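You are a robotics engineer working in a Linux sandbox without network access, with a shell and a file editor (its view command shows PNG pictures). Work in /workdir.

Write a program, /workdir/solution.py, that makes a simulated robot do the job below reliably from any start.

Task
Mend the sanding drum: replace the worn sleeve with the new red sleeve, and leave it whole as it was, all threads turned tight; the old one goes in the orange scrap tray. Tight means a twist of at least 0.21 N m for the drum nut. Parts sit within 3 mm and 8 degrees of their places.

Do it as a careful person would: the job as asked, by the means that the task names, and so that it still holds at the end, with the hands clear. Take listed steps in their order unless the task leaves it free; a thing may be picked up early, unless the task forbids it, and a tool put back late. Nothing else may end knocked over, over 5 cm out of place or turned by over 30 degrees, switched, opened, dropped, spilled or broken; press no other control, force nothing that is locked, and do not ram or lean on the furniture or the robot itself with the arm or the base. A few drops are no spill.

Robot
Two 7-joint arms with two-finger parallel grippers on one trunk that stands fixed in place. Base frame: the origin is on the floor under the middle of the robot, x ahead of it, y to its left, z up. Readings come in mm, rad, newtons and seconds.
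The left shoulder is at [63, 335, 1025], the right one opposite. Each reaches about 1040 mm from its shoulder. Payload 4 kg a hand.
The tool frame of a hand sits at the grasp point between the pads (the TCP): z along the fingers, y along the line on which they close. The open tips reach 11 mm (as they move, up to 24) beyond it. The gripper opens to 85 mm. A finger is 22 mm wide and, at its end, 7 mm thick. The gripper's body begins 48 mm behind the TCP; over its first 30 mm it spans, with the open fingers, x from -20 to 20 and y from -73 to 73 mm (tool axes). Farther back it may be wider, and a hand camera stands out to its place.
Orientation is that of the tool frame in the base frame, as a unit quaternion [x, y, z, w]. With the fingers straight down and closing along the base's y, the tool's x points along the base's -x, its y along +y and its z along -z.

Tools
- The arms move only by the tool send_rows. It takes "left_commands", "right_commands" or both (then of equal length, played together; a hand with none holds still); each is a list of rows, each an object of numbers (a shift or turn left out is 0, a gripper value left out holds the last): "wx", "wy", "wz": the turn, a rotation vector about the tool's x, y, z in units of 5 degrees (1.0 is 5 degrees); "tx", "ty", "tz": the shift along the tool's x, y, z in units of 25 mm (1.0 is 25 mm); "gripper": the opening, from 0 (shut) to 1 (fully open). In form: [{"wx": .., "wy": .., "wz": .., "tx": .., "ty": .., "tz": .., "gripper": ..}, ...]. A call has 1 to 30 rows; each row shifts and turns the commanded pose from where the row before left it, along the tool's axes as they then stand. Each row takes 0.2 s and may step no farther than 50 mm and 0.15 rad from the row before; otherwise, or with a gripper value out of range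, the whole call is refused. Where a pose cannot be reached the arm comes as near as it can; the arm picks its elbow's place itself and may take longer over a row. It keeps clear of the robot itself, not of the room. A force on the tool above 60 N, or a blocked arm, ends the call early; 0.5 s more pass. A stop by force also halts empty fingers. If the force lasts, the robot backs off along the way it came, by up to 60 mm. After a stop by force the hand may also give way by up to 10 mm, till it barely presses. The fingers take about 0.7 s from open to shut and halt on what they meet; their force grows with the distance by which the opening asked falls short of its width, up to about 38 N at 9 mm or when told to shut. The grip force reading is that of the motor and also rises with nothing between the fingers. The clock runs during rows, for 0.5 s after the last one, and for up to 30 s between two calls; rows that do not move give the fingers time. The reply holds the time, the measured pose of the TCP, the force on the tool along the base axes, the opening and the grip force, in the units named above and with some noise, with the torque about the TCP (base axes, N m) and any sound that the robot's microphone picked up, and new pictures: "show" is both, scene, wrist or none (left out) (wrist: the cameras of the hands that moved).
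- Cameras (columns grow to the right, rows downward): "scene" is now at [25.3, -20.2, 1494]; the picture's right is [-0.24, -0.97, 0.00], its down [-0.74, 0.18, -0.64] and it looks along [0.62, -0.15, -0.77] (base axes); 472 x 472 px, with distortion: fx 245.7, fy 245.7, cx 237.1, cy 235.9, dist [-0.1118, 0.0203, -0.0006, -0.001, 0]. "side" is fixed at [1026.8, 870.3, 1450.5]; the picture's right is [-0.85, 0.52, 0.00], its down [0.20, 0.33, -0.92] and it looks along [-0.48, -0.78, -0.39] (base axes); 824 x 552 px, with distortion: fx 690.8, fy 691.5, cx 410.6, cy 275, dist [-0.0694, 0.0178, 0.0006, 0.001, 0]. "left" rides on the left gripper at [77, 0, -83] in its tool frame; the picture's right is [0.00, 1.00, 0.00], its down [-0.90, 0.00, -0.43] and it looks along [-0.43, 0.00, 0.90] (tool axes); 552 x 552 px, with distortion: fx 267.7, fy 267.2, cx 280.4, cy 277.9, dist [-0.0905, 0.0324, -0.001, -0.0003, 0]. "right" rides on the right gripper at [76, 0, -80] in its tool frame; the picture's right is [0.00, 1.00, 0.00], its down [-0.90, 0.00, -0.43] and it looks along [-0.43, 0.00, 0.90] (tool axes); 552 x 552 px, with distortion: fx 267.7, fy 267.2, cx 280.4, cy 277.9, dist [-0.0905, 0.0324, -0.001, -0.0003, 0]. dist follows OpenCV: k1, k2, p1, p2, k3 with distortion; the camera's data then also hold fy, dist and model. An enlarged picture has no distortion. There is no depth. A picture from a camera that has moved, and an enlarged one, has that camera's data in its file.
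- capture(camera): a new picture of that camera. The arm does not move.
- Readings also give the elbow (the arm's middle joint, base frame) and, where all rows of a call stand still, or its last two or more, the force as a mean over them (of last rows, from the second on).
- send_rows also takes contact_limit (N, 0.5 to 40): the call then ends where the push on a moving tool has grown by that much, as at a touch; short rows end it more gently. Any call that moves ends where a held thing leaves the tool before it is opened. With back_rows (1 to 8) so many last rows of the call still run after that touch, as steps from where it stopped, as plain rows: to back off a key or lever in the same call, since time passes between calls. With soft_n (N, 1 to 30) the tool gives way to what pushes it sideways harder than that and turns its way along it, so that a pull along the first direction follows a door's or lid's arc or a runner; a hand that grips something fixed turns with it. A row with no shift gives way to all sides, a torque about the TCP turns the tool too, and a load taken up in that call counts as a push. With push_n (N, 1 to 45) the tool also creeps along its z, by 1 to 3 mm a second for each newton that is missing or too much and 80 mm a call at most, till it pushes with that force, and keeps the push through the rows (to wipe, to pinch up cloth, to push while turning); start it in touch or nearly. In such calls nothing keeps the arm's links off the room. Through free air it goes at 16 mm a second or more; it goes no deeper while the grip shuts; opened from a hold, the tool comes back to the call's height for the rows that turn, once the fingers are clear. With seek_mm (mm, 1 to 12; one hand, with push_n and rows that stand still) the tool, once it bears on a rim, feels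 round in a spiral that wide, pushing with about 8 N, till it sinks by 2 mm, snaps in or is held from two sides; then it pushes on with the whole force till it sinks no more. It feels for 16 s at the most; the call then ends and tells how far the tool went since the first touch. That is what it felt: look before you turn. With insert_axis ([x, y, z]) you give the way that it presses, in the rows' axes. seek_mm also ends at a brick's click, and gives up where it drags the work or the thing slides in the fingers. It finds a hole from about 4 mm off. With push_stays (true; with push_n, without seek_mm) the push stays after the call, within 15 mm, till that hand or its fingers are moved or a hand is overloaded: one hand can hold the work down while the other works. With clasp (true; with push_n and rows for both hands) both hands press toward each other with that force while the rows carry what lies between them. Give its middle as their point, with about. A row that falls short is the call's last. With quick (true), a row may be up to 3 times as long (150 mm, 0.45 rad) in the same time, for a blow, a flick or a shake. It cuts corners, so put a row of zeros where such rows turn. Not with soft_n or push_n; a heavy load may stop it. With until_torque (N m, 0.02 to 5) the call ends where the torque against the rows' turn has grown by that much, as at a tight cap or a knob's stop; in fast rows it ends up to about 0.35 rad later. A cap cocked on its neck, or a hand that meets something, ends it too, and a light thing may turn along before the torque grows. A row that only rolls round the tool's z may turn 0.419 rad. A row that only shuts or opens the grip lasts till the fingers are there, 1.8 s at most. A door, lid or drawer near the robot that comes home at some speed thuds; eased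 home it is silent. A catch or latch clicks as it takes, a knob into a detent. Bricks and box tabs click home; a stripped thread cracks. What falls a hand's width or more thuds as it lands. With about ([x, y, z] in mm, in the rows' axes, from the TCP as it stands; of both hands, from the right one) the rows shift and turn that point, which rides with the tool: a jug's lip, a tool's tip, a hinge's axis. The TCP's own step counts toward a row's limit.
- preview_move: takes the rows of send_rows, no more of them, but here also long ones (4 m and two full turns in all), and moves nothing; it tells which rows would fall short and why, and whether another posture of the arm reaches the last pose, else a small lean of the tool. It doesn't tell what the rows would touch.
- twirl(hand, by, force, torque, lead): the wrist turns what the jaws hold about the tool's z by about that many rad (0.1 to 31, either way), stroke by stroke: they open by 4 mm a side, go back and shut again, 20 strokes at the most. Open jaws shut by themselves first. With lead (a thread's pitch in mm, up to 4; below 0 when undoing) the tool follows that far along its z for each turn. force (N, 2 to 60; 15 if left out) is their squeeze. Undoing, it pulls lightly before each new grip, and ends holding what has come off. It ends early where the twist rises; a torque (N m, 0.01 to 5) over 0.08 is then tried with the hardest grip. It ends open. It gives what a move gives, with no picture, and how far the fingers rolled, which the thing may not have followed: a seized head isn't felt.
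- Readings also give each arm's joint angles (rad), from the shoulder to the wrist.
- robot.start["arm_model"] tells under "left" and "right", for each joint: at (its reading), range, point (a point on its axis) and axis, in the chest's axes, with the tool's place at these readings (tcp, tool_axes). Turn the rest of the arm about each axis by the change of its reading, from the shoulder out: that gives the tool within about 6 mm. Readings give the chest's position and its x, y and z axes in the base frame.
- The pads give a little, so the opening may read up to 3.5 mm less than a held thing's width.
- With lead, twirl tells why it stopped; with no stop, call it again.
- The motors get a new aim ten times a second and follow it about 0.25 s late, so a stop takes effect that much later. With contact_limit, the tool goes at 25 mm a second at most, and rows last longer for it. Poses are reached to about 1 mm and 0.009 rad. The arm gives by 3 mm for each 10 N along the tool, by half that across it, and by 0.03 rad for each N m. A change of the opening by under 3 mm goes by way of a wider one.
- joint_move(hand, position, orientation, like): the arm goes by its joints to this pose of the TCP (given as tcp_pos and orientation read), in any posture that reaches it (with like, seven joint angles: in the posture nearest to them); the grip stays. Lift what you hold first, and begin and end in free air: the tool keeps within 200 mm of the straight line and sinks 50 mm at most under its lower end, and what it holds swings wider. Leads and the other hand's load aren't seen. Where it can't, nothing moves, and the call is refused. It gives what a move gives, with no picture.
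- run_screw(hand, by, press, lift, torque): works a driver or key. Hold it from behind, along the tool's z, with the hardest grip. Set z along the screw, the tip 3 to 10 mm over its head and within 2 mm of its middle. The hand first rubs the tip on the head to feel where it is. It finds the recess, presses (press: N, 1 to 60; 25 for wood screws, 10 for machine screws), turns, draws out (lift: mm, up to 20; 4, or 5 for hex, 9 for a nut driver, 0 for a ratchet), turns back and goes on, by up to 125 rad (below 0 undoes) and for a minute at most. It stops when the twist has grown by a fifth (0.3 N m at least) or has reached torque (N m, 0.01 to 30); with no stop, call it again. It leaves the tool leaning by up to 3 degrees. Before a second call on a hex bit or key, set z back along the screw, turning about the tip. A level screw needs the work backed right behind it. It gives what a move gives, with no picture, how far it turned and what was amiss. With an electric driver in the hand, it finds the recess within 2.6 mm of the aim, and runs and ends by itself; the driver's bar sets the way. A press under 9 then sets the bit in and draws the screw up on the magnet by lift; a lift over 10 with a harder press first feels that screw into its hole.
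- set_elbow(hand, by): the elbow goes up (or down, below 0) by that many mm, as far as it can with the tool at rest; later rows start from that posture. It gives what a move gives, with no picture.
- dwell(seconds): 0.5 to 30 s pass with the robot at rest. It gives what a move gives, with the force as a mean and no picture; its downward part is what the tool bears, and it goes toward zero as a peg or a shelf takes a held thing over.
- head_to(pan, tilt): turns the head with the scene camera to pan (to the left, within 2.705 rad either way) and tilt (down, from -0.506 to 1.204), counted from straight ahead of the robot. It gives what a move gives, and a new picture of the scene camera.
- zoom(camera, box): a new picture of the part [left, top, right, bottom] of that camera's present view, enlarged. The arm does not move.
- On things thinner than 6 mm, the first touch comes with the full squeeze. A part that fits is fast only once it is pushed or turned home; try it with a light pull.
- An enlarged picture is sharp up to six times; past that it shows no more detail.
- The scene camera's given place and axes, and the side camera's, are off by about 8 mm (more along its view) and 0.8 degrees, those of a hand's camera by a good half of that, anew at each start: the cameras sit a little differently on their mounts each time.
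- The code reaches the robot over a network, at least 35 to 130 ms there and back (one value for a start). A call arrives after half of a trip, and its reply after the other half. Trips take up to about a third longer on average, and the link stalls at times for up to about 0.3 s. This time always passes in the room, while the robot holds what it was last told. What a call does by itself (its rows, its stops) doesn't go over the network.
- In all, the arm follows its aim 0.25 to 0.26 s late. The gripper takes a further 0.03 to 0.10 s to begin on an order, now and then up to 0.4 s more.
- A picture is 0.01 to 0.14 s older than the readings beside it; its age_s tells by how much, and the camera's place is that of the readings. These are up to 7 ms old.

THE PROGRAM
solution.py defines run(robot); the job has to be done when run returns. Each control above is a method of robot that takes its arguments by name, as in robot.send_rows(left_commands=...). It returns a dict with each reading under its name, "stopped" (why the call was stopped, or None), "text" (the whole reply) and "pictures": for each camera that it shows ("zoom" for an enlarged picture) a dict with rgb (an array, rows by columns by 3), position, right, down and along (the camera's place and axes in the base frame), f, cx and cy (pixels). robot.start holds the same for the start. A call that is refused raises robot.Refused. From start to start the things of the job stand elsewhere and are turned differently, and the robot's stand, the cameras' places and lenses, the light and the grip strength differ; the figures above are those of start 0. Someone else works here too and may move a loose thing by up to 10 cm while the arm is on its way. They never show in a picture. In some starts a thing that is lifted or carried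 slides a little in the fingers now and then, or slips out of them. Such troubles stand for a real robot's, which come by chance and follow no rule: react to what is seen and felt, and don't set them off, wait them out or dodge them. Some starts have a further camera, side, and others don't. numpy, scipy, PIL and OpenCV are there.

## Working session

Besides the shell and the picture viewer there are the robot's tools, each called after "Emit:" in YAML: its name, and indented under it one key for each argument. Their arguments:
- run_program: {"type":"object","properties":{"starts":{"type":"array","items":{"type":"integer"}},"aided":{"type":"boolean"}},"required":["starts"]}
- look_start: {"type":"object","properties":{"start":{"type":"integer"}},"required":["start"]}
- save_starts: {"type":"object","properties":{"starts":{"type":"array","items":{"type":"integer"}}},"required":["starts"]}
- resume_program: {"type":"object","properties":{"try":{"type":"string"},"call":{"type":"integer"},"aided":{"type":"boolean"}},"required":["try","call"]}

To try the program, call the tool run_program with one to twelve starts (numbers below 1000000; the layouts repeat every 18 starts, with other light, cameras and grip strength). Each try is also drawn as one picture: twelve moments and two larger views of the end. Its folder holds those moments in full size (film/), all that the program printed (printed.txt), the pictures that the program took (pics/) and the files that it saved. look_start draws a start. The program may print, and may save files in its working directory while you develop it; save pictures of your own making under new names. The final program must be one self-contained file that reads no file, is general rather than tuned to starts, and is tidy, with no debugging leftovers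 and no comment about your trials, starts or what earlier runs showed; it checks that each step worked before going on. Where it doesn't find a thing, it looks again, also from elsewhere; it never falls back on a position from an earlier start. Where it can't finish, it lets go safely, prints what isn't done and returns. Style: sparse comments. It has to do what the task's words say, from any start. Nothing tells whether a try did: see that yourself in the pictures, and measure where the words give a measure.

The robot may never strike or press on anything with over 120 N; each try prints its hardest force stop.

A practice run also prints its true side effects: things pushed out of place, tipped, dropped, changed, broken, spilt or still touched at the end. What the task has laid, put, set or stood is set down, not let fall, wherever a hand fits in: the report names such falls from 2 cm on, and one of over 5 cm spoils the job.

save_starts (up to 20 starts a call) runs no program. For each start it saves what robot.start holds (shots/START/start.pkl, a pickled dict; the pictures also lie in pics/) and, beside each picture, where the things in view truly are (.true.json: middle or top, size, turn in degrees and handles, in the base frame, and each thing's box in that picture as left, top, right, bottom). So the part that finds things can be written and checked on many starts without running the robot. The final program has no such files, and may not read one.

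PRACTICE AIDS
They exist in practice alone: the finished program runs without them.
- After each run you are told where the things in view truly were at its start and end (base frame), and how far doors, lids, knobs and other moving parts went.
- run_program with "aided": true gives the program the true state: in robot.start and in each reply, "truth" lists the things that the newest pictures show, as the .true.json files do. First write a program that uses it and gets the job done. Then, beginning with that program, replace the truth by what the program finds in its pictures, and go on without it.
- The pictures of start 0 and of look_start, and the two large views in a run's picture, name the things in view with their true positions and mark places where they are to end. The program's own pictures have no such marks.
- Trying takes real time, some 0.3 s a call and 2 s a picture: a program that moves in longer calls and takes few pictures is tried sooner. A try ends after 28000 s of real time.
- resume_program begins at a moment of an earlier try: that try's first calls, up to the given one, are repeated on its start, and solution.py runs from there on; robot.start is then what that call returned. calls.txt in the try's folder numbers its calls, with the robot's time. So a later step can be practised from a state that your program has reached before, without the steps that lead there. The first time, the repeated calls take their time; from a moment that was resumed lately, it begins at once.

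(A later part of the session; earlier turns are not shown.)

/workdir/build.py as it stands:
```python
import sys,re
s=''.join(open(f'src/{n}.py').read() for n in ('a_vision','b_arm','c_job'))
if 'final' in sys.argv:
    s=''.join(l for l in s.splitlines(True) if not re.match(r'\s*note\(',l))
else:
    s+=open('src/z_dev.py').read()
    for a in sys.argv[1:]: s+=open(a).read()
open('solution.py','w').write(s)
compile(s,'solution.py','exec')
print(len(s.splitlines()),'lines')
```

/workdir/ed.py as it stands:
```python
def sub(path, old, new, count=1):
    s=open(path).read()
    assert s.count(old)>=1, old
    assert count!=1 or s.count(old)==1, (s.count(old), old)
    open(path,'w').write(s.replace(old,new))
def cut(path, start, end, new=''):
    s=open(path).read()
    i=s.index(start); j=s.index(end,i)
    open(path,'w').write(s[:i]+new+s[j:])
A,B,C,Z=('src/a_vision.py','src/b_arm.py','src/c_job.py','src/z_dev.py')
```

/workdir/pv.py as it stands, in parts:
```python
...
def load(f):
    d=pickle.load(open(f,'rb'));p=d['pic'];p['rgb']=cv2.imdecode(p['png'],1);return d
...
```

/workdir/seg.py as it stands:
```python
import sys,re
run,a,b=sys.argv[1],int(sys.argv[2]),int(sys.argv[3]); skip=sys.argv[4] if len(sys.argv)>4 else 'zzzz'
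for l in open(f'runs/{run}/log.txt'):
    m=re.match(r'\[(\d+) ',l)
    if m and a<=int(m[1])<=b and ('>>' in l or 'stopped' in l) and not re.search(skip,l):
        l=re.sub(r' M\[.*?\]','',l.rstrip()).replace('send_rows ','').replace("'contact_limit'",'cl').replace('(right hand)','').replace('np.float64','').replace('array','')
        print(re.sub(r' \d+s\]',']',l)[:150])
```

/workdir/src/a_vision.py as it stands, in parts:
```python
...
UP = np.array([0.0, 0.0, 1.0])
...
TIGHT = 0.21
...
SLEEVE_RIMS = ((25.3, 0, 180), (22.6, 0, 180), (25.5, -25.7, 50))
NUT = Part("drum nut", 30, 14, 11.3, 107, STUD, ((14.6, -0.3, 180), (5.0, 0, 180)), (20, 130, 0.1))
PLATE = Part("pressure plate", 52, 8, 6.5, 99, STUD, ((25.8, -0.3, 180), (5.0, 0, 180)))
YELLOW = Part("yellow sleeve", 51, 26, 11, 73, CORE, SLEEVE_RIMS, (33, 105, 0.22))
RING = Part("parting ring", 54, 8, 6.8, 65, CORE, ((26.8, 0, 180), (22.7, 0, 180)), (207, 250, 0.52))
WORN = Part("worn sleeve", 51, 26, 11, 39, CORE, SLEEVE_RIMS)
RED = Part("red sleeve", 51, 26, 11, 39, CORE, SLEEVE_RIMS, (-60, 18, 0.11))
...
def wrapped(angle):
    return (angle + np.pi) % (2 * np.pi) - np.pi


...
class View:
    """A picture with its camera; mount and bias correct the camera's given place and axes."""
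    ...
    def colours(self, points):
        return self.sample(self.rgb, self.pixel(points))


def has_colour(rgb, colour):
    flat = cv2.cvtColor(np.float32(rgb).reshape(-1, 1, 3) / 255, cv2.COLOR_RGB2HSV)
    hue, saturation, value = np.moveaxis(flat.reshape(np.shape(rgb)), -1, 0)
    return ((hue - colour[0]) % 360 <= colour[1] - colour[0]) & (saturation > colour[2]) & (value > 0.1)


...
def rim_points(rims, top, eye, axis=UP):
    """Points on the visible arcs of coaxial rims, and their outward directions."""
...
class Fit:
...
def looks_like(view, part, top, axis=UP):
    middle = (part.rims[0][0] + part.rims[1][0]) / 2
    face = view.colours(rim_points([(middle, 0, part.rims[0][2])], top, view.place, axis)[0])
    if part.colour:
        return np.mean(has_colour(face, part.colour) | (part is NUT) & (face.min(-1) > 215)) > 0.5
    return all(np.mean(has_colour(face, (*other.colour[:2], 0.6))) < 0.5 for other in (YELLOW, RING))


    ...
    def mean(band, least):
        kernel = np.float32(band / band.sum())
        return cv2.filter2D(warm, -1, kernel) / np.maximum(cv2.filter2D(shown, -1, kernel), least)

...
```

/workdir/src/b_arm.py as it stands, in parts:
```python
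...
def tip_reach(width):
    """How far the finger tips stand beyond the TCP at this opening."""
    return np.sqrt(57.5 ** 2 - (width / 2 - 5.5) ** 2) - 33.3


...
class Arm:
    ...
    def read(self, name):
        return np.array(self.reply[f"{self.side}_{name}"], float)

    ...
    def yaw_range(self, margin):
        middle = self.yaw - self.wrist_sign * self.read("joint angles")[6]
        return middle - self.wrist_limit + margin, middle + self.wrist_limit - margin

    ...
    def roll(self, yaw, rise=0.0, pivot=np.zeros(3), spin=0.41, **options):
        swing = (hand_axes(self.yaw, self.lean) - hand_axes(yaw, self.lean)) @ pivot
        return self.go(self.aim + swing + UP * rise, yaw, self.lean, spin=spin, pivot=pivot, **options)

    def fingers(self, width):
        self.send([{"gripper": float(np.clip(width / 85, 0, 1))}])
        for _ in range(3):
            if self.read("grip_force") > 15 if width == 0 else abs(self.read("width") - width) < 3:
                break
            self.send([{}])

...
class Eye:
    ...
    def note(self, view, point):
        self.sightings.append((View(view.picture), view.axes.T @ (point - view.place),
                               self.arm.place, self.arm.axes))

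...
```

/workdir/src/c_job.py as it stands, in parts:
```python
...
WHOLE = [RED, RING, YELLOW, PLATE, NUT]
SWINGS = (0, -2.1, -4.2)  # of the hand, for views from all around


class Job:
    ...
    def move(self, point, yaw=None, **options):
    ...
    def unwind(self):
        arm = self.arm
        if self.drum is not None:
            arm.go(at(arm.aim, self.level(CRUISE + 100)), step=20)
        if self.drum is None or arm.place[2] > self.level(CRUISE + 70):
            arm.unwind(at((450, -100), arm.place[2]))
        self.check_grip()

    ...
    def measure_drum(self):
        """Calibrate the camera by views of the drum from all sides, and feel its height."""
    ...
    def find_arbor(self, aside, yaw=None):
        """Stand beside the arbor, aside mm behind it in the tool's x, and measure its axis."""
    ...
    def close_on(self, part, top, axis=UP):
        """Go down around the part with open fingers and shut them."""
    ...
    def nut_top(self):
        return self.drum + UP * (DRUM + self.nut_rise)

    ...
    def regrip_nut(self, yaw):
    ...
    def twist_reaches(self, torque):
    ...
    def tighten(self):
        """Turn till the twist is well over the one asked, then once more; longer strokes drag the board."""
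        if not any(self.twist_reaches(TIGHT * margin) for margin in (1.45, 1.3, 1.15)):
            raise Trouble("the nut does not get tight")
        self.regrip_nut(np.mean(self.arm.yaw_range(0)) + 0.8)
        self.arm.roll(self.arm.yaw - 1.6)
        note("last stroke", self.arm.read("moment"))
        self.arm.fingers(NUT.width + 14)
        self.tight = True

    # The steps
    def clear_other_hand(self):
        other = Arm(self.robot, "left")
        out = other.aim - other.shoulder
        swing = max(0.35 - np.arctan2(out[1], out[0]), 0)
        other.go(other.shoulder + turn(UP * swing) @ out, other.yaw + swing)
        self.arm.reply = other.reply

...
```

```bash
cd /workdir && grep -h "TIGHT" runs/*/log.txt | sed 's/np.float64//g; s/^\[[0-9]* [0-9]*s\] >> TIGHT//' | cut -c1-520 | tail -42
```

```text
 seat (-54.000, 138.000, 135.000)
 own 1.2 0.1 (-95.000, 124.000, 135.000) [(0.23), (0.16)] None 43.800
 own 2.4 0.41 (-132.001, 125.000, 133.000) [(0.1), (0.06)] None 43.400
 own 2.4 0.41 (-134.001, 120.000, 132.000) [(0.15), (0.16)] None 43.000
 own 1.2 0.1 (-136.001, 118.000, 131.000) [(0.26), (0.18)] None 43.800
 own 4.8 0.41 (-139.001, 112.000, 126.000) [(0.19), (0.26)] None 43.600
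 twirl 0.3 (-140.001, 120.000, 126.000) the twist at the wrist rose to the torque asked for 0.349
 twirl 0.4 (-145.001, 117.000, 120.000) None 3.997
 seat (116.000, 138.000, 135.000)
 own 1.2 0.1 (77.000, 124.000, 135.000) [(0.2), (0.18)] None 33.600
 own 2.4 0.41 (39.000, 120.000, 133.000) [(0.23), (0.21)] None 33.700
 own 2.4 0.41 (37.000, 119.000, 130.000) [(0.15), (0.21)] None 33.600
 own 1.2 0.1 (34.000, 119.000, 129.000) [(0.15), (0.12)] None 33.400
 own 4.8 0.41 (31.000, 109.000, 120.000) [(0.23), (0.17)] None 33.600
 twirl 0.3 (30.000, 114.000, 120.000) the twist at the wrist rose to the torque asked for 0.401
 twirl 0.4 (25.000, 104.000, 110.000) None 3.997
 seat (-51.000, 137.000, 135.000)
 own 1.2 0.1 (-89.000, 125.000, 135.000) [(0.17), (0.13)] None 34.200
 own 2.4 0.41 (-119.000, 122.000, 134.000) [(0.2), (0.2)] None 34.200
 own 2.4 0.41 (-121.000, 121.000, 133.000) [(0.12), (0.18)] None 33.600
 own 1.2 0.1 (-122.000, 120.000, 131.000) [(0.1), (0.16)] None 33.800
 own 4.8 0.41 (-126.000, 113.000, 125.000) [(0.2), (0.19)] None 34.100
 twirl 0.3 (-126.000, 119.000, 125.000) the twist at the wrist rose to the torque asked for 0.192
 twirl 0.4 (-132.001, 118.000, 123.000) None 3.997
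 start [0, 135.0, 135.0] 44.8
 profile 1/142:-0.09 8/143:-0.11 14/144:-0.11 22/144:-0.15 29/144:-0.11 36/144:-0.11 43/144:-0.13 51/144:-0.15 59/144:-0.11 68/143:-0.05 76/143:-0.10 84/143:-0.05 93/142:-0.03 101/142:-0.05 110/141:-0.03 118/141:-0.04 126/141:-0.03 134/141:-0.03 142/141:-0.02 150/141:-0.04
 profile 150/133:0.04 146/129:0.03 138/129:-0.01 130/129:0.03 122/129:-0.02 114/129:0.02 106/129:-0.03 98/129:0.03 90/129:0.01 81/130:0.02 73/130:0.01 65/130:0.05 57/130:0.00 49/130:0.04 41/130:0.02 32/131:0.01 25/130:0.04 20/127:0.07 14/126:0.06 10/125:0.09 3/125:0.11 -2/124:0.17 -10/124:0.16 -16/123:0.20 -23/123:0.18 -31/123:0.20
 [-2, 136.0, 135.0] (0.250, [-20, 129.0, 135.0], the torque asked for, 0.489) (0.300, [-33, 129.0, 135.0], the torque asked for, 0.297) (0.357, [-54, 128.0, 135.0], the torque asked for, 0.908)
 [10, 135.0, 135.0] (0.357, [-71, 122.0, 128.0], -, 3.997) (0.304, [-71, 122.0, 128.0], the torque asked for, 0.035)
 [4, 136.0, 129.0] (own, 2.800, 0.410, {}, [-78, 121.0, 126.0], 0.240, -0.500, -) (0.300, [-78, 119.0, 125.0], the torque asked for, 0.052)
 [32, 126.0, 128.0] (own, 2.800, 0.100, {}, [-57, 119.0, 123.0], 0.190, 0.500, -) (0.300, [-60, 117.0, 123.0], the torque asked for, 0.035)
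 [10, 128.0, 124.0] (own, 2.800, 0.100, {'until_torque': 0.26}, [-7, 118.0, 124.0], 0.110, 0.400, stopped in row 8 () (own, 1.500, 0.100, {'until_torque': 0.3}, [-30, 118.0, 123.0], 0.250, 0.400, stopped in row 7 () (own, 1.500, 0.100, {'until_torque': 0.34}, [-39, 118.0, 122.0], 0.250, 0.600, stopped in row 5 ()
 [13, 126.0, 122.0] (own, 2.800, 0.200, {'push_n': 6}, [-70, 113.0, 119.0], 0.340, 7.000, -) (0.300, [-71, 113.0, 118.0], the torque asked for, 0.035)
 start [0, 135.0, 135.0] 33.6
 profile 0/143:-0.07 8/143:-0.08 14/144:-0.12 21/144:-0.09 28/145:-0.19 36/145:-0.13 45/144:-0.09 53/144:-0.08 60/144:-0.09 69/143:-0.09 78/143:-0.05 86/142:-0.06 95/142:-0.06 103/142:-0.02 111/142:-0.05 120/141:-0.01 128/141:-0.01 136/141:-0.01 144/141:0.00 152/141:0.01
 profile 151/134:0.04 145/131:-0.01 140/129:0.01 131/129:-0.01 124/129:-0.01 115/129:0.01 108/129:0.00 99/129:0.06 91/129:0.00 83/129:0.02 75/129:0.04 67/129:0.03 59/129:0.02 51/129:0.01 43/129:0.05 36/129:0.01 27/129:0.01 22/127:0.17 16/126:0.12 11/125:0.12 9/125:0.17 4/124:0.15 -3/124:0.12 -10/124:0.19 -16/123:0.23 -25/124:0.18
 [-4, 134.0, 135.0] (0.250, [-22, 129.0, 135.0], the torque asked for, 0.192) (0.300, [-36, 129.0, 135.0], the torque asked for, 0.838) (0.357, [-48, 128.0, 135.0], the torque asked for, 0.838)
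 [1, 141.0, 134.0] (0.357, [-61, 127.0, 133.0], -, 3.997) (0.304, [-63, 127.0, 133.0], the torque asked for, 0.593)
 [4, 138.0, 133.0] (own, 2.800, 0.410, {}, [-68, 127.0, 133.0], 0.180, 1.000, -) (0.300, [-69, 127.0, 133.0], the torque asked for, 0.192)
 [5, 140.0, 133.0] (own, 2.800, 0.100, {}, [-55, 127.0, 132.0], 0.160, 1.300, -) (0.300, [-56, 126.0, 132.0], the torque asked for, 0.192)
 [7, 136.0, 132.0] (own, 2.800, 0.100, {'until_torque': 0.26}, [-11, 126.0, 132.0], 0.130, 0.400, stopped in row 10 ) (own, 1.500, 0.100, {'until_torque': 0.3}, [-36, 127.0, 132.0], 0.150, -0.400, stopped in row 14 ) (own, 1.500, 0.100, {'until_torque': 0.34}, [-40, 125.0, 132.0], 0.210, 0.100, stopped in row 3 ()
 [1, 138.0, 132.0] (own, 2.800, 0.200, {'push_n': 6}, [-64, 125.0, 131.0], 0.150, 6.800, fell short) (0.300, [-65, 125.0, 131.0], the torque asked for, 0.209)
```

```bash
cd /workdir && python seg.py 025_start213 222 280 | cut -c1-170 | head -60; echo; python seg.py 025_start216 246 290 "pose drum nut 0.[012]" | cut -c1-170 | head -60
```

```text
[222] >> sight pressure plate 0.000 [ 498.39 -191.18  818.16] 0.919 0.213
[222] >> sight pressure plate -11.000 [ 500.93 -189.42  807.16] 0.543 7.648
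[224] >> sight pressure plate 0.000 [ 498.34 -191.38  818.16] 0.878 0.423
[224] >> sight pressure plate -11.000 [ 501.64 -189.31  807.16] 0.422 1.656
[228] >> grip pressure plate [ 0.46 -1.22  0.02] 51.2 [-0.3 -1.2  0.2]
[231] 8r  [519.5, -142.6, 981.2] F[-0.4, -0.1, 0.7] w0.1 g30.0 q7 2.478 stopped in row 5 : the held thing left the tool; the commanded pose is now the
[231] >> TROUBLE the pressure plate left the fingers
[233] >> tray 0.965 [([ 608.45, -177.19,  838.16]), (0.7853981633974483)]
[236] >> sight yellow sleeve 73 [512.78 -80.63 909.16] 0.847 0.342
[239] >> sight yellow sleeve 73 [512.88 -80.63 909.16] 0.857 0.495
[242] >> sight pressure plate 0.000 [ 512.28 -157.96  818.16] 0.842 0.258
[242] >> sight pressure plate -11.000 [ 515.77 -160.91  807.16] 0.574 11.077
[249] >> pose pressure plate 0.673 [ 512.34 -158.11  813.39] [ 0.04 -0.01  1.  ]
[249] >> found pressure plate [ 512.28 -157.96  818.16]
[249] >> best grip pressure plate (13.868, -3.927, [ 0.14  0.14 -0.  ])
[251] >> sight pressure plate 0.000 [ 512.39 -158.19  818.16] 0.848 0.712
[251] >> sight pressure plate -11.000 [ 509.83 -156.08  807.16] 0.536 8.507
[255] >> grip pressure plate [ 0.13 -0.13  0.64] 51.2 [0.1 0.  0. ]
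[259] >> arbor rough [513.04 -80.64 929.36] 0.841
[259] >> arbor [512.69 -81.42 929.36] 0.992
[261] >> spot pressure plate 95.681 [ 498.69 -191.42  810.16] 0.524 17.046
[265] 18r {cl: 3} [497.5, -194.8, 834.3] F[-0.2, -1.0, 0.3] w51.2 g37.7 q7 2.313 stopped in row 9 : the force on the tool changed by as much as was as
[265] >> set down pressure plate [ 2.34 -1.33  0.06]
[268] >> sight pressure plate 0.000 [ 500.16 -193.17  818.16] 0.879 1.071
[268] >> sight pressure plate -11.000 [ 506.33 -191.31  807.16] 0.411 2.167
[268] >> TROUBLE the pressure plate does not go onto the arbor as it is held
[271] >> tray 0.966 [([ 608.45, -177.19,  838.16]), (0.7853981633974483)]
[271] >> best grip pressure plate (51.253, -2.356, [ 0. -0.  0.])
[273] >> sight pressure plate 0.000 [ 500.23 -193.22  818.16] 0.777 2.670
[273] >> sight pressure plate -11.000 [ 498.35 -194.85  807.16] 0.514 8.311
[275] >> sight pressure plate 0.000 [ 500.06 -193.52  818.16] 0.928 1.194
[275] >> sight pressure plate -11.000 [ 496.75 -196.4   807.16] 0.417 5.558
[279] >> grip pressure plate [-0.46  0.82  1.12] 51.8 [ 0.1 -0.2 -1.4]

[246] 23r {cl: 3} [583.4, -10.8, 931.1] F[0.6, 0.0, 0.4] w51.1 g40.7 q7 2.702 stopped in row 8 : the force on the tool changed by as much as was asked
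[246] >> seated pressure plate [-0.31 -0.43  0.  ] [0.6 0.  0.4]
[247] >> best grip drum nut (51.382, -2.356, [ 0. -0.  0.])
[250] >> sight drum nut 0.000 [ 623.99 -185.08  824.06] 0.977 3.410
[250] >> sight drum nut -11.000 [ 621.6  -187.68  813.06] 0.783 7.086
[250] >> TROUBLE the drum nut is not where it was
[252] >> tray 0.843 [([ 679.28, -106.66,  838.06]), (0.7853981633974483)]
[255] >> sight drum nut 114.400 [580.85 -10.53 938.46] 0.306 1.210
[256] >> sight drum nut 107 [574.87 -11.43 931.06] 0.389 3.714
[259] >> sight drum nut 114.400 [583.15  -8.32 938.46] 0.325 4.653
[260] >> sight drum nut 107 [591.58  -8.76 931.06] 0.464 2.760
[263] >> sight drum nut 0.000 [ 624.85 -185.42  824.06] 0.930 2.423
[263] >> sight drum nut -11.000 [ 630.44 -191.33  813.06] 0.964 5.383
[270] >> pose drum nut 0.665 [ 623.94 -184.96  817.11] [ 0.01 -0.    1.  ]
[270] >> found drum nut [ 624.85 -185.42  824.06]
[270] >> best grip drum nut (51.120, -2.356, [ 0. -0.  0.])
[272] >> sight drum nut 0.000 [ 624.07 -184.83  824.06] 0.988 4.046
[272] >> sight drum nut -11.000 [ 621.54 -187.3   813.06] 0.795 6.703
[272] >> TROUBLE the drum nut is not where it was
[274] >> tray 0.842 [([ 677.28, -106.66,  838.06]), (0.7853981633974483)]
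[277] >> sight drum nut 114.400 [580.82 -11.32 938.46] 0.277 0.552
[278] >> sight drum nut 107 [574.59 -11.22 931.06] 0.431 3.372
[281] >> sight drum nut 114.400 [583.1   -8.3  938.46] 0.297 3.534
[282] >> sight drum nut 107 [591.36  -8.53 931.06] 0.395 1.999
[285] >> sight drum nut 0.000 [ 624.77 -185.35  824.06] 0.896 2.825
[285] >> sight drum nut -11.000 [ 630.45 -191.36  813.06] 0.998 4.772
```

```bash
cd /workdir && python seg.py 025_start218 112 145 | cut -c1-170 | head -40; echo; python seg.py 025_start215 160 215 | cut -c1-170 | head -60
```

```text
[112] >> spot yellow sleeve 87.046 [437.14   4.   810.05] 0.000 14.439
[114] >> arbor rough [511.38  59.49 929.25] 0.981
[114] >> arbor [511.45  59.56 929.25] 0.948
[119] >> grip yellow sleeve [0.65 0.04 0.74] 50.4 [0.3 0.1 0.4]
[122] 6r  [438.7, 5.7, 979.7] F[-0.3, -0.3, -0.8] w0.0 g29.0 q7 1.812 stopped in row 6 : the held thing left the tool; the commanded pose is now the [
[122] >> TROUBLE the yellow sleeve left the fingers
[124] >> tray 0.970 [([606.86, -35.9 , 838.05]), (0.7853981633974483)]
[127] >> sight yellow sleeve 73 [513.33  57.96 909.05] 0.579 0.756
[128] >> sight yellow sleeve 98.000 [492.64  60.36 934.05] 0.540 0.102
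[131] >> sight yellow sleeve 73 [513.75  62.34 909.05] 0.597 0.261
[132] >> sight yellow sleeve 98.000 [513.65  64.01 934.05] 0.465 0.146
[135] >> sight yellow sleeve 0.000 [439.55   9.18 836.05] 0.999 0.952
[135] >> sight yellow sleeve -11.000 [440.72   8.48 825.05] 0.697 0.869
[142] >> pose yellow sleeve 0.769 [440.06   9.17 822.8 ] [0.   0.01 1.  ]
[142] >> found yellow sleeve [439.55   9.18 836.05]
[144] >> spot yellow sleeve 73.239 [479.45 123.56 810.05] -0.785 14.439
[144] >> best grip yellow sleeve (49.263, 0.000, [0. 0. 0.])

[161] 30r {cl: 3} [681.1, -107.2, 849.5] F[0.4, 0.3, 0.8] w50.9 g33.2 q7 2.468 stopped in row 15 : the force on the tool changed by as much as was ask
[161] >> set down worn sleeve [ 1.41 -0.32 -0.51]
[164] >> sight worn sleeve 4.000 [ 679.27 -107.44  840.06] 0.974 0.237
[164] >> best grip red sleeve (54.000, 0.000, [0. 0. 0.])
[167] >> sight red sleeve 0.000 [515.56  92.34 836.06] 0.992 0.381
[167] >> sight red sleeve -11.000 [517.73  92.86 825.06] 0.659 2.634
[169] >> sight red sleeve 0.000 [518.82  99.87 836.06] 0.308 0.311
[169] >> sight red sleeve -11.000 [530.6  100.68 825.06] 0.288 0.172
[169] >> TROUBLE the red sleeve is not where it was
[172] >> tray 0.963 [([ 677.41, -106.88,  838.06]), (0.7853981633974483)]
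[175] >> sight red sleeve 39 [581.7  -10.49 875.06] 0.644 4.723
[176] >> sight red sleeve 98.000 [563.7   -5.6  934.06] 0.517 0.363
[179] >> sight red sleeve 39 [584.59  -8.61 875.06] 0.701 2.803
[180] >> sight red sleeve 98.000 [591.42   6.93 934.06] 0.550 0.167
[183] >> sight red sleeve 0.000 [443.33  70.91 836.06] 0.964 0.180
[183] >> sight red sleeve -11.000 [443.9   73.98 825.06] 0.662 0.748
[190] >> pose red sleeve 0.803 [443.54  70.86 823.09] [0.01 0.01 1.  ]
[190] >> found red sleeve [443.33  70.91 836.06]
[190] >> best grip red sleeve (54.000, 0.524, [-0.  0.  0.])
[192] >> sight red sleeve 0.000 [443.61  70.98 836.06] 0.992 0.256
[192] >> sight red sleeve -11.000 [447.11  71.17 825.06] 0.691 1.345
[194] >> sight red sleeve 0.000 [443.36  70.86 836.06] 0.991 0.410
[194] >> sight red sleeve -11.000 [447.46  72.94 825.06] 0.601 2.152
[197] >> grip red sleeve [-0.06 -0.06 -0.07] 50.3 [-0.9  0.4  0.8]
[201] >> arbor rough [583.52 -11.25 929.26] 0.994
[201] >> arbor [583.51 -11.29 929.26] 0.993
[204] >> over 0 [0.14 0.62 3.1 ]
[207] 23r {cl: 3} [583.2, -11.4, 884.5] F[-0.4, 0.6, 0.8] w50.3 g33.0 q7 2.648 stopped in row 7 : the force on the tool changed by as much as was aske
[207] >> seated red sleeve [-0.26 -0.08 -0.1 ] [-0.4  0.6  0.8]
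[208] >> best grip parting ring (54.000, -0.262, [0. 0. 0.])
[211] >> sight parting ring 0.000 [479.53 -30.16 818.06] 0.981 0.240
[211] >> sight parting ring -11.000 [481.47 -30.41 807.06] 0.687 1.929
[213] >> sight parting ring 0.000 [479.7  -30.41 818.06] 0.960 0.627
[213] >> sight parting ring -11.000 [483.34 -30.68 807.06] 0.715 1.699
```

```bash
cd /workdir && python seg.py 025_start216 285 300 "pose drum nut 0.[012]" | cut -c1-170 | head; python seg.py 025_start211 246 275 "pose drum nut 0.[012]" | grep -i "nut" | cut -c1-150; python seg.py 025_start221 240 270 "pose drum nut 0.[012]" | grep -i nut | cut -c1-150;  python seg.py 025_start214 183 215 "pose" | grep -i ring | cut -c1-150; cat mont.py; cat pv.py
```

```text
[285] >> sight drum nut 0.000 [ 624.77 -185.35  824.06] 0.896 2.825
[285] >> sight drum nut -11.000 [ 630.45 -191.36  813.06] 0.998 4.772
[292] >> pose drum nut 0.657 [ 623.96 -184.49  816.52] [ 0.01 -0.04  1.  ]
[292] >> best grip drum nut (46.540, -2.356, [ 0. -0.  0.])
[296] >> grip drum nut [ 0.74  0.09 -0.23] 29.6 [ 0.6  0.1 -0.4]
[300] >> spot drum nut 91.562 [ 575.   -144.78  810.06] 0.262 14.167
[246] >> best grip drum nut (54.000, 0.524, [-0.  0.  0.])
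[249] >> sight drum nut 0.000 [453.65  87.08 823.97] 0.972 3.724
[249] >> sight drum nut -11.000 [456.01  88.82 812.97] 0.703 9.926
[251] >> sight drum nut 0.000 [457.6   79.85 823.97] 0.267 0.733
[251] >> sight drum nut -11.000 [464.48  82.96 812.97] 0.267 0.684
[251] >> TROUBLE the drum nut is not where it was
[257] >> sight drum nut 114.400 [402.87 -21.09 938.37] 0.286 3.443
[258] >> sight drum nut 107 [399.47 -31.04 930.97] 0.339 2.929
[261] >> sight drum nut 114.400 [404.18 -18.93 938.37] 0.324 1.840
[262] >> sight drum nut 107 [395.88 -14.24 930.97] 0.402 2.487
[265] >> sight drum nut 0.000 [395.57  61.51 823.97] 0.953 3.432
[265] >> sight drum nut -11.000 [398.45  64.05 812.97] 0.596 13.371
[272] >> pose drum nut 0.660 [396.06  62.06 815.17] [ 0.04 -0.    1.  ]
[272] >> found drum nut [395.57  61.51 823.97]
[272] >> best grip drum nut (46.134, -1.309, [0. 0. 0.])
[274] >> sight drum nut 0.000 [396.27  62.26 823.97] 0.985 1.228
[274] >> sight drum nut -11.000 [396.81  58.83 812.97] 0.708 6.891
[241] >> best grip drum nut (51.644, -2.094, [ 0. -0.  0.])
[244] >> sight drum nut 0.000 [ 554.19 -262.02  823.87] 0.988 3.303
[244] >> sight drum nut -11.000 [ 551.98 -265.26  812.87] 0.761 6.473
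[246] >> sight drum nut 0.000 [ 546.37 -269.87  823.87] 0.199 0.460
[246] >> sight drum nut -11.000 [ 558.91 -264.87  812.87] 0.199 1.192
[246] >> TROUBLE the drum nut is not where it was
[252] >> sight drum nut 114.400 [510.98 -81.04 938.27] 0.279 1.482
[253] >> sight drum nut 107 [513.28 -79.73 930.87] 0.440 1.024
[256] >> sight drum nut 114.400 [513.83 -79.45 938.27] 0.251 3.633
[257] >> sight drum nut 107 [513.57 -82.46 930.87] 0.359 1.992
[260] >> sight drum nut 0.000 [ 515.85 -229.05  823.87] 0.952 2.304
[260] >> sight drum nut -11.000 [ 520.26 -234.27  812.87] 0.939 5.726
[267] >> pose drum nut 0.698 [ 515.28 -228.77  816.19] [-0.02 -0.03  1.  ]
[267] >> found drum nut [ 515.85 -229.05  823.87]
[267] >> best grip drum nut (51.644, -2.094, [ 0. -0.  0.])
[269] >> sight drum nut 0.000 [ 515.2  -228.78  823.87] 0.999 4.105
[269] >> sight drum nut -11.000 [ 513.37 -232.29  812.87] 0.803 6.329
[184] >> best grip parting ring (54.000, -0.524, [0. 0. 0.])
[187] >> sight parting ring 0.000 [407.91  50.49 818.06] 0.954 0.814
[187] >> sight parting ring -11.000 [409.74  49.48 807.06] 0.701 2.486
[189] >> sight parting ring 0.000 [400.26  57.01 818.06] 0.268 1.091
[189] >> sight parting ring -11.000 [418.85  40.67 807.06] 0.297 0.230
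[189] >> TROUBLE the parting ring is not where it was
[195] >> sight parting ring 65 [512.01 -81.6  883.06] 0.737 2.826
[196] >> sight parting ring 98.000 [501.39 -78.13 916.06] 0.506 0.064
[199] >> sight parting ring 65 [512.53 -80.28 883.06] 0.739 3.090
[200] >> sight parting ring 98.000 [518.91 -71.12 916.06] 0.472 0.383
[203] >> sight parting ring 0.000 [379.27 -29.38 818.06] 0.966 0.221
[203] >> sight parting ring -11.000 [378.08 -27.1  807.06] 0.633 6.318
[210] >> found parting ring [379.27 -29.38 818.06]
[210] >> best grip parting ring (54.000, -0.524, [0. 0. 0.])
[212] >> sight parting ring 0.000 [379.23 -28.29 818.06] 0.970 0.768
[212] >> sight parting ring -11.000 [381.   -29.32 807.06] 0.702 2.086
[214] >> sight parting ring 0.000 [379.77 -28.43 818.06] 0.953 0.356
[214] >> sight parting ring -11.000 [383.28 -30.12 807.06] 0.705 1.456
import sys,cv2,numpy as np
def mont(ims,cols,out,size=None):
    if size: ims=[cv2.resize(i,size,interpolation=cv2.INTER_AREA if i.shape[1]>size[0] else cv2.INTER_CUBIC) for i in ims]
    h=max(i.shape[0] for i in ims);w=max(i.shape[1] for i in ims)
    rows=(len(ims)+cols-1)//cols
    M=np.zeros((rows*h,cols*w,3),np.uint8)
    for k,i in enumerate(ims):
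        M[k//cols*h:k//cols*h+i.shape[0],k%cols*w:k%cols*w+i.shape[1]]=i
    cv2.imwrite(out,M)
if __name__=='__main__':
    out=sys.argv[1];cols=int(sys.argv[2]);sz=int(sys.argv[3])
    ims=[]
    for f in sys.argv[4:]:
        i=cv2.imread(f)
        if sz: i=cv2.resize(i,(sz,int(sz*i.shape[0]/i.shape[1])),interpolation=cv2.INTER_AREA if i.shape[1]>sz else cv2.INTER_CUBIC)
        cv2.putText(i,'/'.join(f.split('/')[-3::2])[-30:],(3,12),0,0.45,(0,255,255),1)
        ims.append(i)
    mont(ims,cols,out)
import sys,pickle,cv2,numpy as np
from mont import mont
def load(f):
    d=pickle.load(open(f,'rb'));p=d['pic'];p['rgb']=cv2.imdecode(p['png'],1);return d
if __name__=='__main__':
    out,cols,sz=sys.argv[1],int(sys.argv[2]),int(sys.argv[3]);ims=[]
    for f in sys.argv[4:]:
        i=load(f)['pic']['rgb'][...,::-1].copy()
        i=cv2.resize(i,(sz,int(sz*i.shape[0]/i.shape[1])),interpolation=cv2.INTER_AREA)
        cv2.putText(i,f[5:],(3,12),0,0.4,(0,255,255),1);ims.append(i)
    mont(ims,cols,out)
```

```bash
cd /workdir && R=runs/025_start216; grep -n "sight drum nut" $R/log.txt | head -4; python mont.py v/m.png 3 480 $(grep -m1 "sight drum nut" $R/log.txt | sed -E "s#^\[([0-9]+) .*#$R/f00\1.jpg#") $R/f0250.jpg $R/f0263.jpg $R/f0272.jpg runs/025_start221/f0260.jpg runs/025_start221/f0269.jpg
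```

```text
119:[93 206s] >> sight drum nut 0.000 [ 623.96 -184.85  824.06] 0.969 2.533
120:[93 206s] >> sight drum nut -11.000 [ 628.14 -181.02  813.06] 0.614 8.068
347:[250 444s] >> sight drum nut 0.000 [ 623.99 -185.08  824.06] 0.977 3.410
348:[250 444s] >> sight drum nut -11.000 [ 621.6  -187.68  813.06] 0.783 7.086
```

View /workdir/v/m.png

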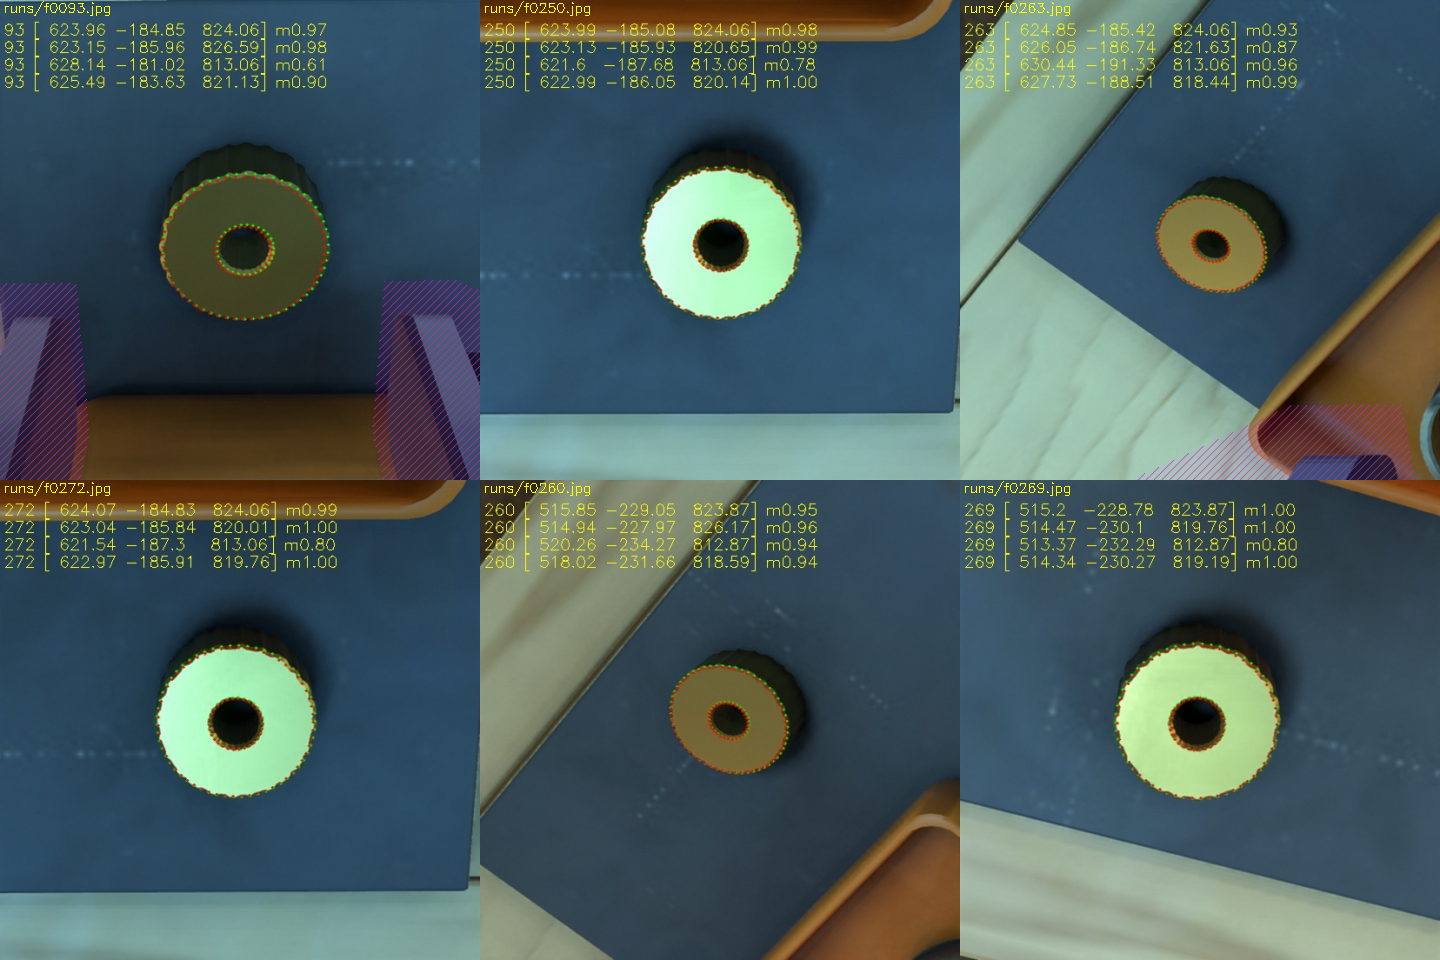

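```bash
cd /workdir && cat > t7.py <<'E'
import glob,pickle,cv2,numpy as np,sys,re
exec(open('src/a_vision.py').read())
from pv import load
rows=[]
for run in sorted(glob.glob('runs/02[125]_*')):
    for l in open(run+'/log.txt'):
        m=re.match(r'\[(\d+) \d+s\] >> sight (drum nut|pressure plate|red sleeve|parting ring|yellow sleeve|worn sleeve) (0.000|4.000) \[(.*?)\] (\S+) (\S+)',l)
        if not m or float(m[5])<0.86 or float(m[6])>5: continue
        n=int(m[1]); part={p.name:p for p in (NUT,PLATE,RED,RING,YELLOW,WORN)}[m[2]]
        try: d=load(f'{run}/p{n:04d}.pkl'); f=pickle.load(open(f'{run}/f{n:04d}.pkl','rb'))
        except Exception as e: continue
        v=View(d['pic']); v.place,v.axes=f['place'],f['axes']
        top=np.array(m[4].split(),float)
        middle=(part.rims[0][0]+part.rims[1][0])/2
        face=v.colours(rim_points([(middle,0,180)],top,v.place)[0])
        hsv=cv2.cvtColor(np.float32(np.median(face,0))[None,None]/255,cv2.COLOR_RGB2HSV)[0,0]
        share=np.mean(has_colour(face,part.colour)) if part.colour else 1-max(np.mean(has_colour(face,(*o.colour[:2],0.6))) for o in (YELLOW,RING))
        rows.append((part.name,run[5:],n,share,*hsv,np.median(face,0)))
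pickle.dump(rows,open('v/cols.pkl','wb'))
for name in sorted({r[0] for r in rows}):
    R=[r for r in rows if r[0]==name]
    H=np.array([(r[4]+90)%360-90 for r in R]); S=np.array([r[5] for r in R]); V=np.array([r[6] for r in R])
    print(name,len(R),'hue',np.percentile(H,[0,2,50,98,100]).round(),'sat',np.percentile(S,[0,2,50,98,100]).round(2),'val',np.percentile(V,[0,2,50,98,100]).round(2))
    for r in sorted(R,key=lambda r:r[3])[:6]:
        if r[3]<0.9: print('   ',r[1],r[2],round(r[3],2),np.round(r[4:7],2),r[7])
E
python t7.py
```

```text
drum nut 133 hue [ 41.  43.  67. 124. 137.] sat [0.05 0.19 0.43 0.58 0.59] val [0.23 0.27 0.44 1.   1.  ]
    021_start47 255 0.0 [1.0364e+02 5.0000e-02 9.5000e-01] [235. 243. 232.]
    025_start216 250 0.0 [134.17   0.28   1.  ] [183. 255. 200.]
    025_start216 272 0.0 [132.8    0.31   0.95] [166. 241. 182.]
    021_start42 279 0.38 [137.37   0.15   1.  ] [217. 255. 228.]
    022_start208 247 0.62 [101.67   0.14   0.99] [227. 252. 216.]
    022_start206 247 0.87 [107.55   0.22   0.94] [198. 240. 187.]
parting ring 108 hue [216. 218. 220. 223. 224.] sat [0.69 0.71 0.8  0.84 0.85] val [0.45 0.52 0.68 0.96 0.99]
pressure plate 112 hue [  0. 172. 202. 208. 210.] sat [0.   0.01 0.25 0.46 0.48] val [0.32 0.38 0.52 1.   1.  ]
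red sleeve 101 hue [-18. -15.  -4.   2.   4.] sat [0.27 0.29 0.37 0.42 0.45] val [0.35 0.36 0.43 0.56 0.64]
worn sleeve 66 hue [106. 114. 167. 187. 189.] sat [0.1  0.1  0.17 0.27 0.31] val [0.33 0.33 0.45 0.58 0.6 ]
yellow sleeve 96 hue [68. 70. 78. 92. 94.] sat [0.46 0.47 0.5  0.54 0.55] val [0.48 0.5  0.66 0.88 0.98]
```

```bash
cd /workdir && python - <<'E'
from ed import *
sub(A,"(20, 130, 0.1))","(20, 155, 0.1))")
sub(A,'''    if part.colour:
        return np.mean(has_colour(face, part.colour) | (part is NUT) & (face.min(-1) > 215)) > 0.5''','''    if part.colour:
        glare = (part is NUT) & (face.max(-1) > 235)
        return np.mean(has_colour(face, part.colour) | glare) > 0.5''')
sub(C,'''        note("last stroke", self.arm.read("moment"))
''','''        note("last stroke", self.arm.read("moment"))
        self.arm.roll(self.arm.yaw + ARBOR_PLAY)
        note("eased", self.arm.read("moment"))
''')
sub(C,'''SWINGS = (0, -2.1, -4.2)  # of the hand, for views from all around
''','''SWINGS = (0, -2.1, -4.2)  # of the hand, for views from all around
ARBOR_PLAY = 0.2  # a turn back by this much centres the arbor in its socket and leaves the nut as it is
''')
E
cat > x_ease.py <<'E'


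def _rel(job):
    r = job.robot.zoom(camera="right", box=[180, 180, 380, 380])
    T = {t["name"]: t for t in r["truth"]}
    g = lambda n: T[n]["yaw"] if n in T else np.nan
    return [round(wrapped(np.radians(g("drum nut") - g("drum arbor"))) * 57.296), g("drum arbor"), g("drum repair board")]


def _mend(self):
    arm = self.arm
    self.clear_other_hand(); self.unwind(); self.measure_drum(); self.find_arbor(0, arm.yaw)
    low, high = arm.yaw_range(0.2)
    arm.roll(low)
    self.move(self.nut_top() + UP * (tip_reach(NUT.width) + 12), width=NUT.width + 14, rest=2)
    self.close_on(NUT, self.nut_top())
    print("start", _rel(self), arm.read("grip_force"))
    def loosen():
        low, high = arm.yaw_range(0.2)
        self.regrip_nut(low); arm.roll(low + 3.6)
        self.regrip_nut(high); self.stroke(low, 0.14); self.nut_rise = 0
        return _rel(self)
    for back, stroke in ((0.2, 1.6), (0.25, 1.6), (0.2, 1.2), (0.2, 0.9), (0.3, 1.2)):
        a = loosen()
        self.twist_reaches(TIGHT * 1.45)
        b = _rel(self)
        self.regrip_nut(np.mean(self.arm.yaw_range(0)) + 0.8)
        arm.roll(arm.yaw - stroke)
        c = _rel(self)
        arm.roll(arm.yaw + back)
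        m = arm.read("moment")[2]
        arm.fingers(44)
        print(back, stroke, a, b, c, _rel(self), m)


Job.mend = _mend
E
python build.py x_ease.py
```

```text
1519 lines
```

Emit:
run_program:
  starts: [219,220,215]
  aided: true

```text
start 219: the program ran to its end; ended at 347 s after 154 calls; force stops 0; side effects: none; picture: runs/026_start219/film.png
truly, at the start (base frame, mm): new red sleeve middle [449.0, -128.0, 823.0], turned 159.0 degrees; blue parting ring middle [548.0, -117.0, 879.0], turned 135.0 degrees; yellow sleeve middle [548.0, -117.0, 896.0], turned 135.0 degrees; pressure plate middle [548.0, -117.0, 913.0], turned 135.0 degrees; drum nut middle [548.0, -117.0, 924.0], turned 135.0 degrees; worn sleeve middle [548.0, -117.0, 862.0], turned 135.0 degrees; scrap top [643.0, -212.0, 814.0], turned 135.0 degrees; drum arbor middle [548.0, -117.0, 870.0], turned 135.0 degrees; orange scrap tray middle [643.0, -212.0, 824.0], turned 135.0 degrees; drum repair board middle [527.0, -138.0, 819.0], turned 135.0 degrees
truly, at the end (base frame, mm): new red sleeve middle [477.0, -74.0, 823.0], turned 128.0 degrees; blue parting ring middle [546.0, -116.0, 879.0], turned 75.0 degrees; yellow sleeve middle [546.0, -116.0, 896.0], turned 68.0 degrees; pressure plate middle [545.0, -116.0, 912.0], turned 60.0 degrees; drum nut middle [546.0, -116.0, 923.0], turned 13.0 degrees; worn sleeve middle [546.0, -116.0, 862.0], turned 83.0 degrees; scrap top [558.0, -256.0, 814.0], turned 96.0 degrees; drum arbor middle [546.0, -116.0, 870.0], turned 91.0 degrees; drum repair board middle [516.0, -116.0, 819.0], turned 90.0 degrees; orange scrap tray middle [558.0, -256.0, 824.0], turned 96.0 degrees; hilt button middle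 [718.0, -10.0, 839.0], slid to -0.0 (shut 0.0, open 2.0); prop hilt middle [756.0, -44.0, 818.0], turned 138.0 degrees; paste wax tin lid middle [813.0, 49.0, 830.0], turned 135.0 degrees; paste wax tin middle [813.0, 49.0, 816.0], turned 135.0 degrees; wooden mallet middle [728.0, 247.0, 829.0], turned -139.0 degrees
truly, parts that move: hilt button slides from 0 (shut) to 2 (open) mm: -0 at the start, -0 to -0 on the way, -0 at the end
start [0, 135.0, 135.0] 42.6
0.2 1.6 [2, 132.0, 135.0] [-64, 121.0, 127.0] [-79, 112.0, 126.0] [-79, 123.0, 126.0] 0.01
0.25 1.6 [6, 134.0, 126.0] [-30, 120.0, 126.0] [-76, 108.0, 125.0] [-76, 123.0, 125.0] -0.01
0.2 1.2 [5, 131.0, 125.0] [-73, 107.0, 113.0] [-77, 91.0, 111.0] [-77, 104.0, 110.0] -0.02
0.2 0.9 [3, 118.0, 112.0] [-34, 104.0, 111.0] [-64, 94.0, 110.0] [-64, 106.0, 109.0] 0.01
0.3 1.2 [10, 117.0, 109.0] [-69, 88.0, 93.0] [-78, 72.0, 91.0] [-78, 91.0, 90.0] -0.01
Not done: the worn sleeve is not in the tray; the drum is not seen whole with the red sleeve; the nut is not tightened.
calls 154 time 347.3

start 220: the program ran to its end; ended at 373 s after 160 calls; force stops 0; side effects: none; picture: runs/026_start220/film.png
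truly, at the start (base frame, mm): new red sleeve middle [554.0, 69.0, 823.0], turned 164.0 degrees; blue parting ring middle [654.0, -11.0, 879.0], turned 135.0 degrees; yellow sleeve middle [654.0, -11.0, 896.0], turned 135.0 degrees; pressure plate middle [654.0, -11.0, 913.0], turned 135.0 degrees; drum nut middle [654.0, -11.0, 924.0], turned 135.0 degrees; worn sleeve middle [654.0, -11.0, 862.0], turned 135.0 degrees; scrap top [750.0, -106.0, 814.0], turned 135.0 degrees; drum arbor middle [654.0, -11.0, 870.0], turned 135.0 degrees; drum repair board middle [633.0, -32.0, 819.0], turned 135.0 degrees
truly, at the end (base frame, mm): new red sleeve middle [556.0, 72.0, 823.0], turned 162.0 degrees; blue parting ring middle [653.0, -11.0, 879.0], turned 122.0 degrees; yellow sleeve middle [653.0, -11.0, 896.0], turned 114.0 degrees; pressure plate middle [652.0, -11.0, 912.0], turned 106.0 degrees; drum nut middle [653.0, -11.0, 923.0], turned 73.0 degrees; worn sleeve middle [653.0, -11.0, 862.0], turned 130.0 degrees; scrap top [745.0, -110.0, 814.0], turned 133.0 degrees; drum arbor middle [653.0, -11.0, 870.0], turned 138.0 degrees; drum repair board middle [631.0, -31.0, 819.0], turned 133.0 degrees; orange scrap tray middle [745.0, -110.0, 824.0], turned 133.0 degrees; hilt button middle [824.0, 96.0, 839.0], slid to -0.0 (shut 0.0, open 2.0); prop hilt middle [862.0, 62.0, 818.0], turned 138.0 degrees; paste wax tin lid middle [919.0, 156.0, 830.0], turned 135.0 degrees; paste wax tin middle [919.0, 156.0, 816.0], turned 135.0 degrees; wooden mallet middle [834.0, 354.0, 829.0], turned -139.0 degrees
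truly, parts that move: hilt button slides from 0 (shut) to 2 (open) mm: -0 at the start, -0 to -0 on the way, -0 at the end
start [0, 135.0, 135.0] 35.1
0.2 1.6 [3, 133.0, 135.0] [-62, 129.0, 135.0] [-64, 119.0, 134.0] [-65, 133.0, 134.0] -0.05
0.25 1.6 [9, 137.0, 134.0] [-62, 128.0, 134.0] [-63, 120.0, 133.0] [-63, 134.0, 133.0] -0.02
0.2 1.2 [11, 135.0, 134.0] [-45, 127.0, 134.0] [-62, 120.0, 134.0] [-63, 131.0, 134.0] 0.02
0.2 0.9 [9, 136.0, 134.0] [-61, 127.0, 133.0] [-65, 119.0, 133.0] [-65, 130.0, 133.0] -0.01
0.3 1.2 [11, 133.0, 133.0] [-59, 127.0, 133.0] [-65, 120.0, 133.0] [-65, 138.0, 133.0] -0.02
Not done: the worn sleeve is not in the tray; the drum is not seen whole with the red sleeve; the nut is not tightened.
calls 160 time 372.5

start 215: the program ran to its end; ended at 360 s after 158 calls; force stops 0; side effects: none; picture: runs/026_start215/film.png
truly, at the start (base frame, mm): new red sleeve middle [515.0, 93.0, 823.0], turned -8.0 degrees; blue parting ring middle [583.0, -11.0, 879.0], turned 135.0 degrees; yellow sleeve middle [583.0, -11.0, 896.0], turned 135.0 degrees; pressure plate middle [583.0, -11.0, 913.0], turned 135.0 degrees; drum nut middle [583.0, -11.0, 924.0], turned 135.0 degrees; worn sleeve middle [583.0, -11.0, 862.0], turned 135.0 degrees; scrap top [679.0, -106.0, 814.0], turned 135.0 degrees; drum arbor middle [583.0, -11.0, 870.0], turned 135.0 degrees; drum repair board middle [562.0, -32.0, 819.0], turned 135.0 degrees; wooden mallet middle [764.0, 354.0, 829.0], turned -139.0 degrees; hilt button middle [754.0, 96.0, 839.0], slid to -0.0 (shut 0.0, open 2.0)
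truly, at the end (base frame, mm): new red sleeve middle [514.0, 93.0, 823.0], turned -9.0 degrees; blue parting ring middle [581.0, -9.0, 879.0], turned 122.0 degrees; yellow sleeve middle [581.0, -9.0, 896.0], turned 114.0 degrees; pressure plate middle [581.0, -9.0, 912.0], turned 106.0 degrees; drum nut middle [581.0, -9.0, 923.0], turned 70.0 degrees; worn sleeve middle [581.0, -9.0, 862.0], turned 129.0 degrees; scrap top [673.0, -108.0, 814.0], turned 133.0 degrees; drum arbor middle [581.0, -9.0, 870.0], turned 137.0 degrees; drum repair board middle [559.0, -29.0, 819.0], turned 133.0 degrees; orange scrap tray middle [673.0, -108.0, 824.0], turned 133.0 degrees; hilt button middle [754.0, 96.0, 839.0], slid to -0.0 (shut 0.0, open 2.0); prop hilt middle [792.0, 62.0, 818.0], turned 138.0 degrees; paste wax tin lid middle [849.0, 156.0, 830.0], turned 135.0 degrees; paste wax tin middle [849.0, 156.0, 816.0], turned 135.0 degrees; wooden mallet middle [764.0, 354.0, 829.0], turned -139.0 degrees
truly, parts that move: hilt button slides from 0 (shut) to 2 (open) mm: -0 at the start, -0 to -0 on the way, -0 at the end
start [0, 135.0, 135.0] 33.5
0.2 1.6 [1, 133.0, 135.0] [-57, 128.0, 134.0] [-67, 120.0, 134.0] [-67, 131.0, 134.0] 0.0
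0.25 1.6 [4, 140.0, 135.0] [-62, 128.0, 134.0] [-69, 119.0, 134.0] [-69, 134.0, 133.0] -0.03
0.2 1.2 [27, 138.0, 135.0] [-62, 128.0, 134.0] [-67, 121.0, 134.0] [-67, 134.0, 134.0] -0.02
0.2 0.9 [3, 140.0, 134.0] [-63, 128.0, 134.0] [-63, 120.0, 134.0] [-64, 132.0, 134.0] 0.04
0.3 1.2 [6, 141.0, 134.0] [-61, 127.0, 133.0] [-67, 119.0, 133.0] [-67, 137.0, 133.0] 0.0
Not done: the worn sleeve is not in the tray; the drum is not seen whole with the red sleeve; the nut is not tightened.
calls 158 time 360.4
```

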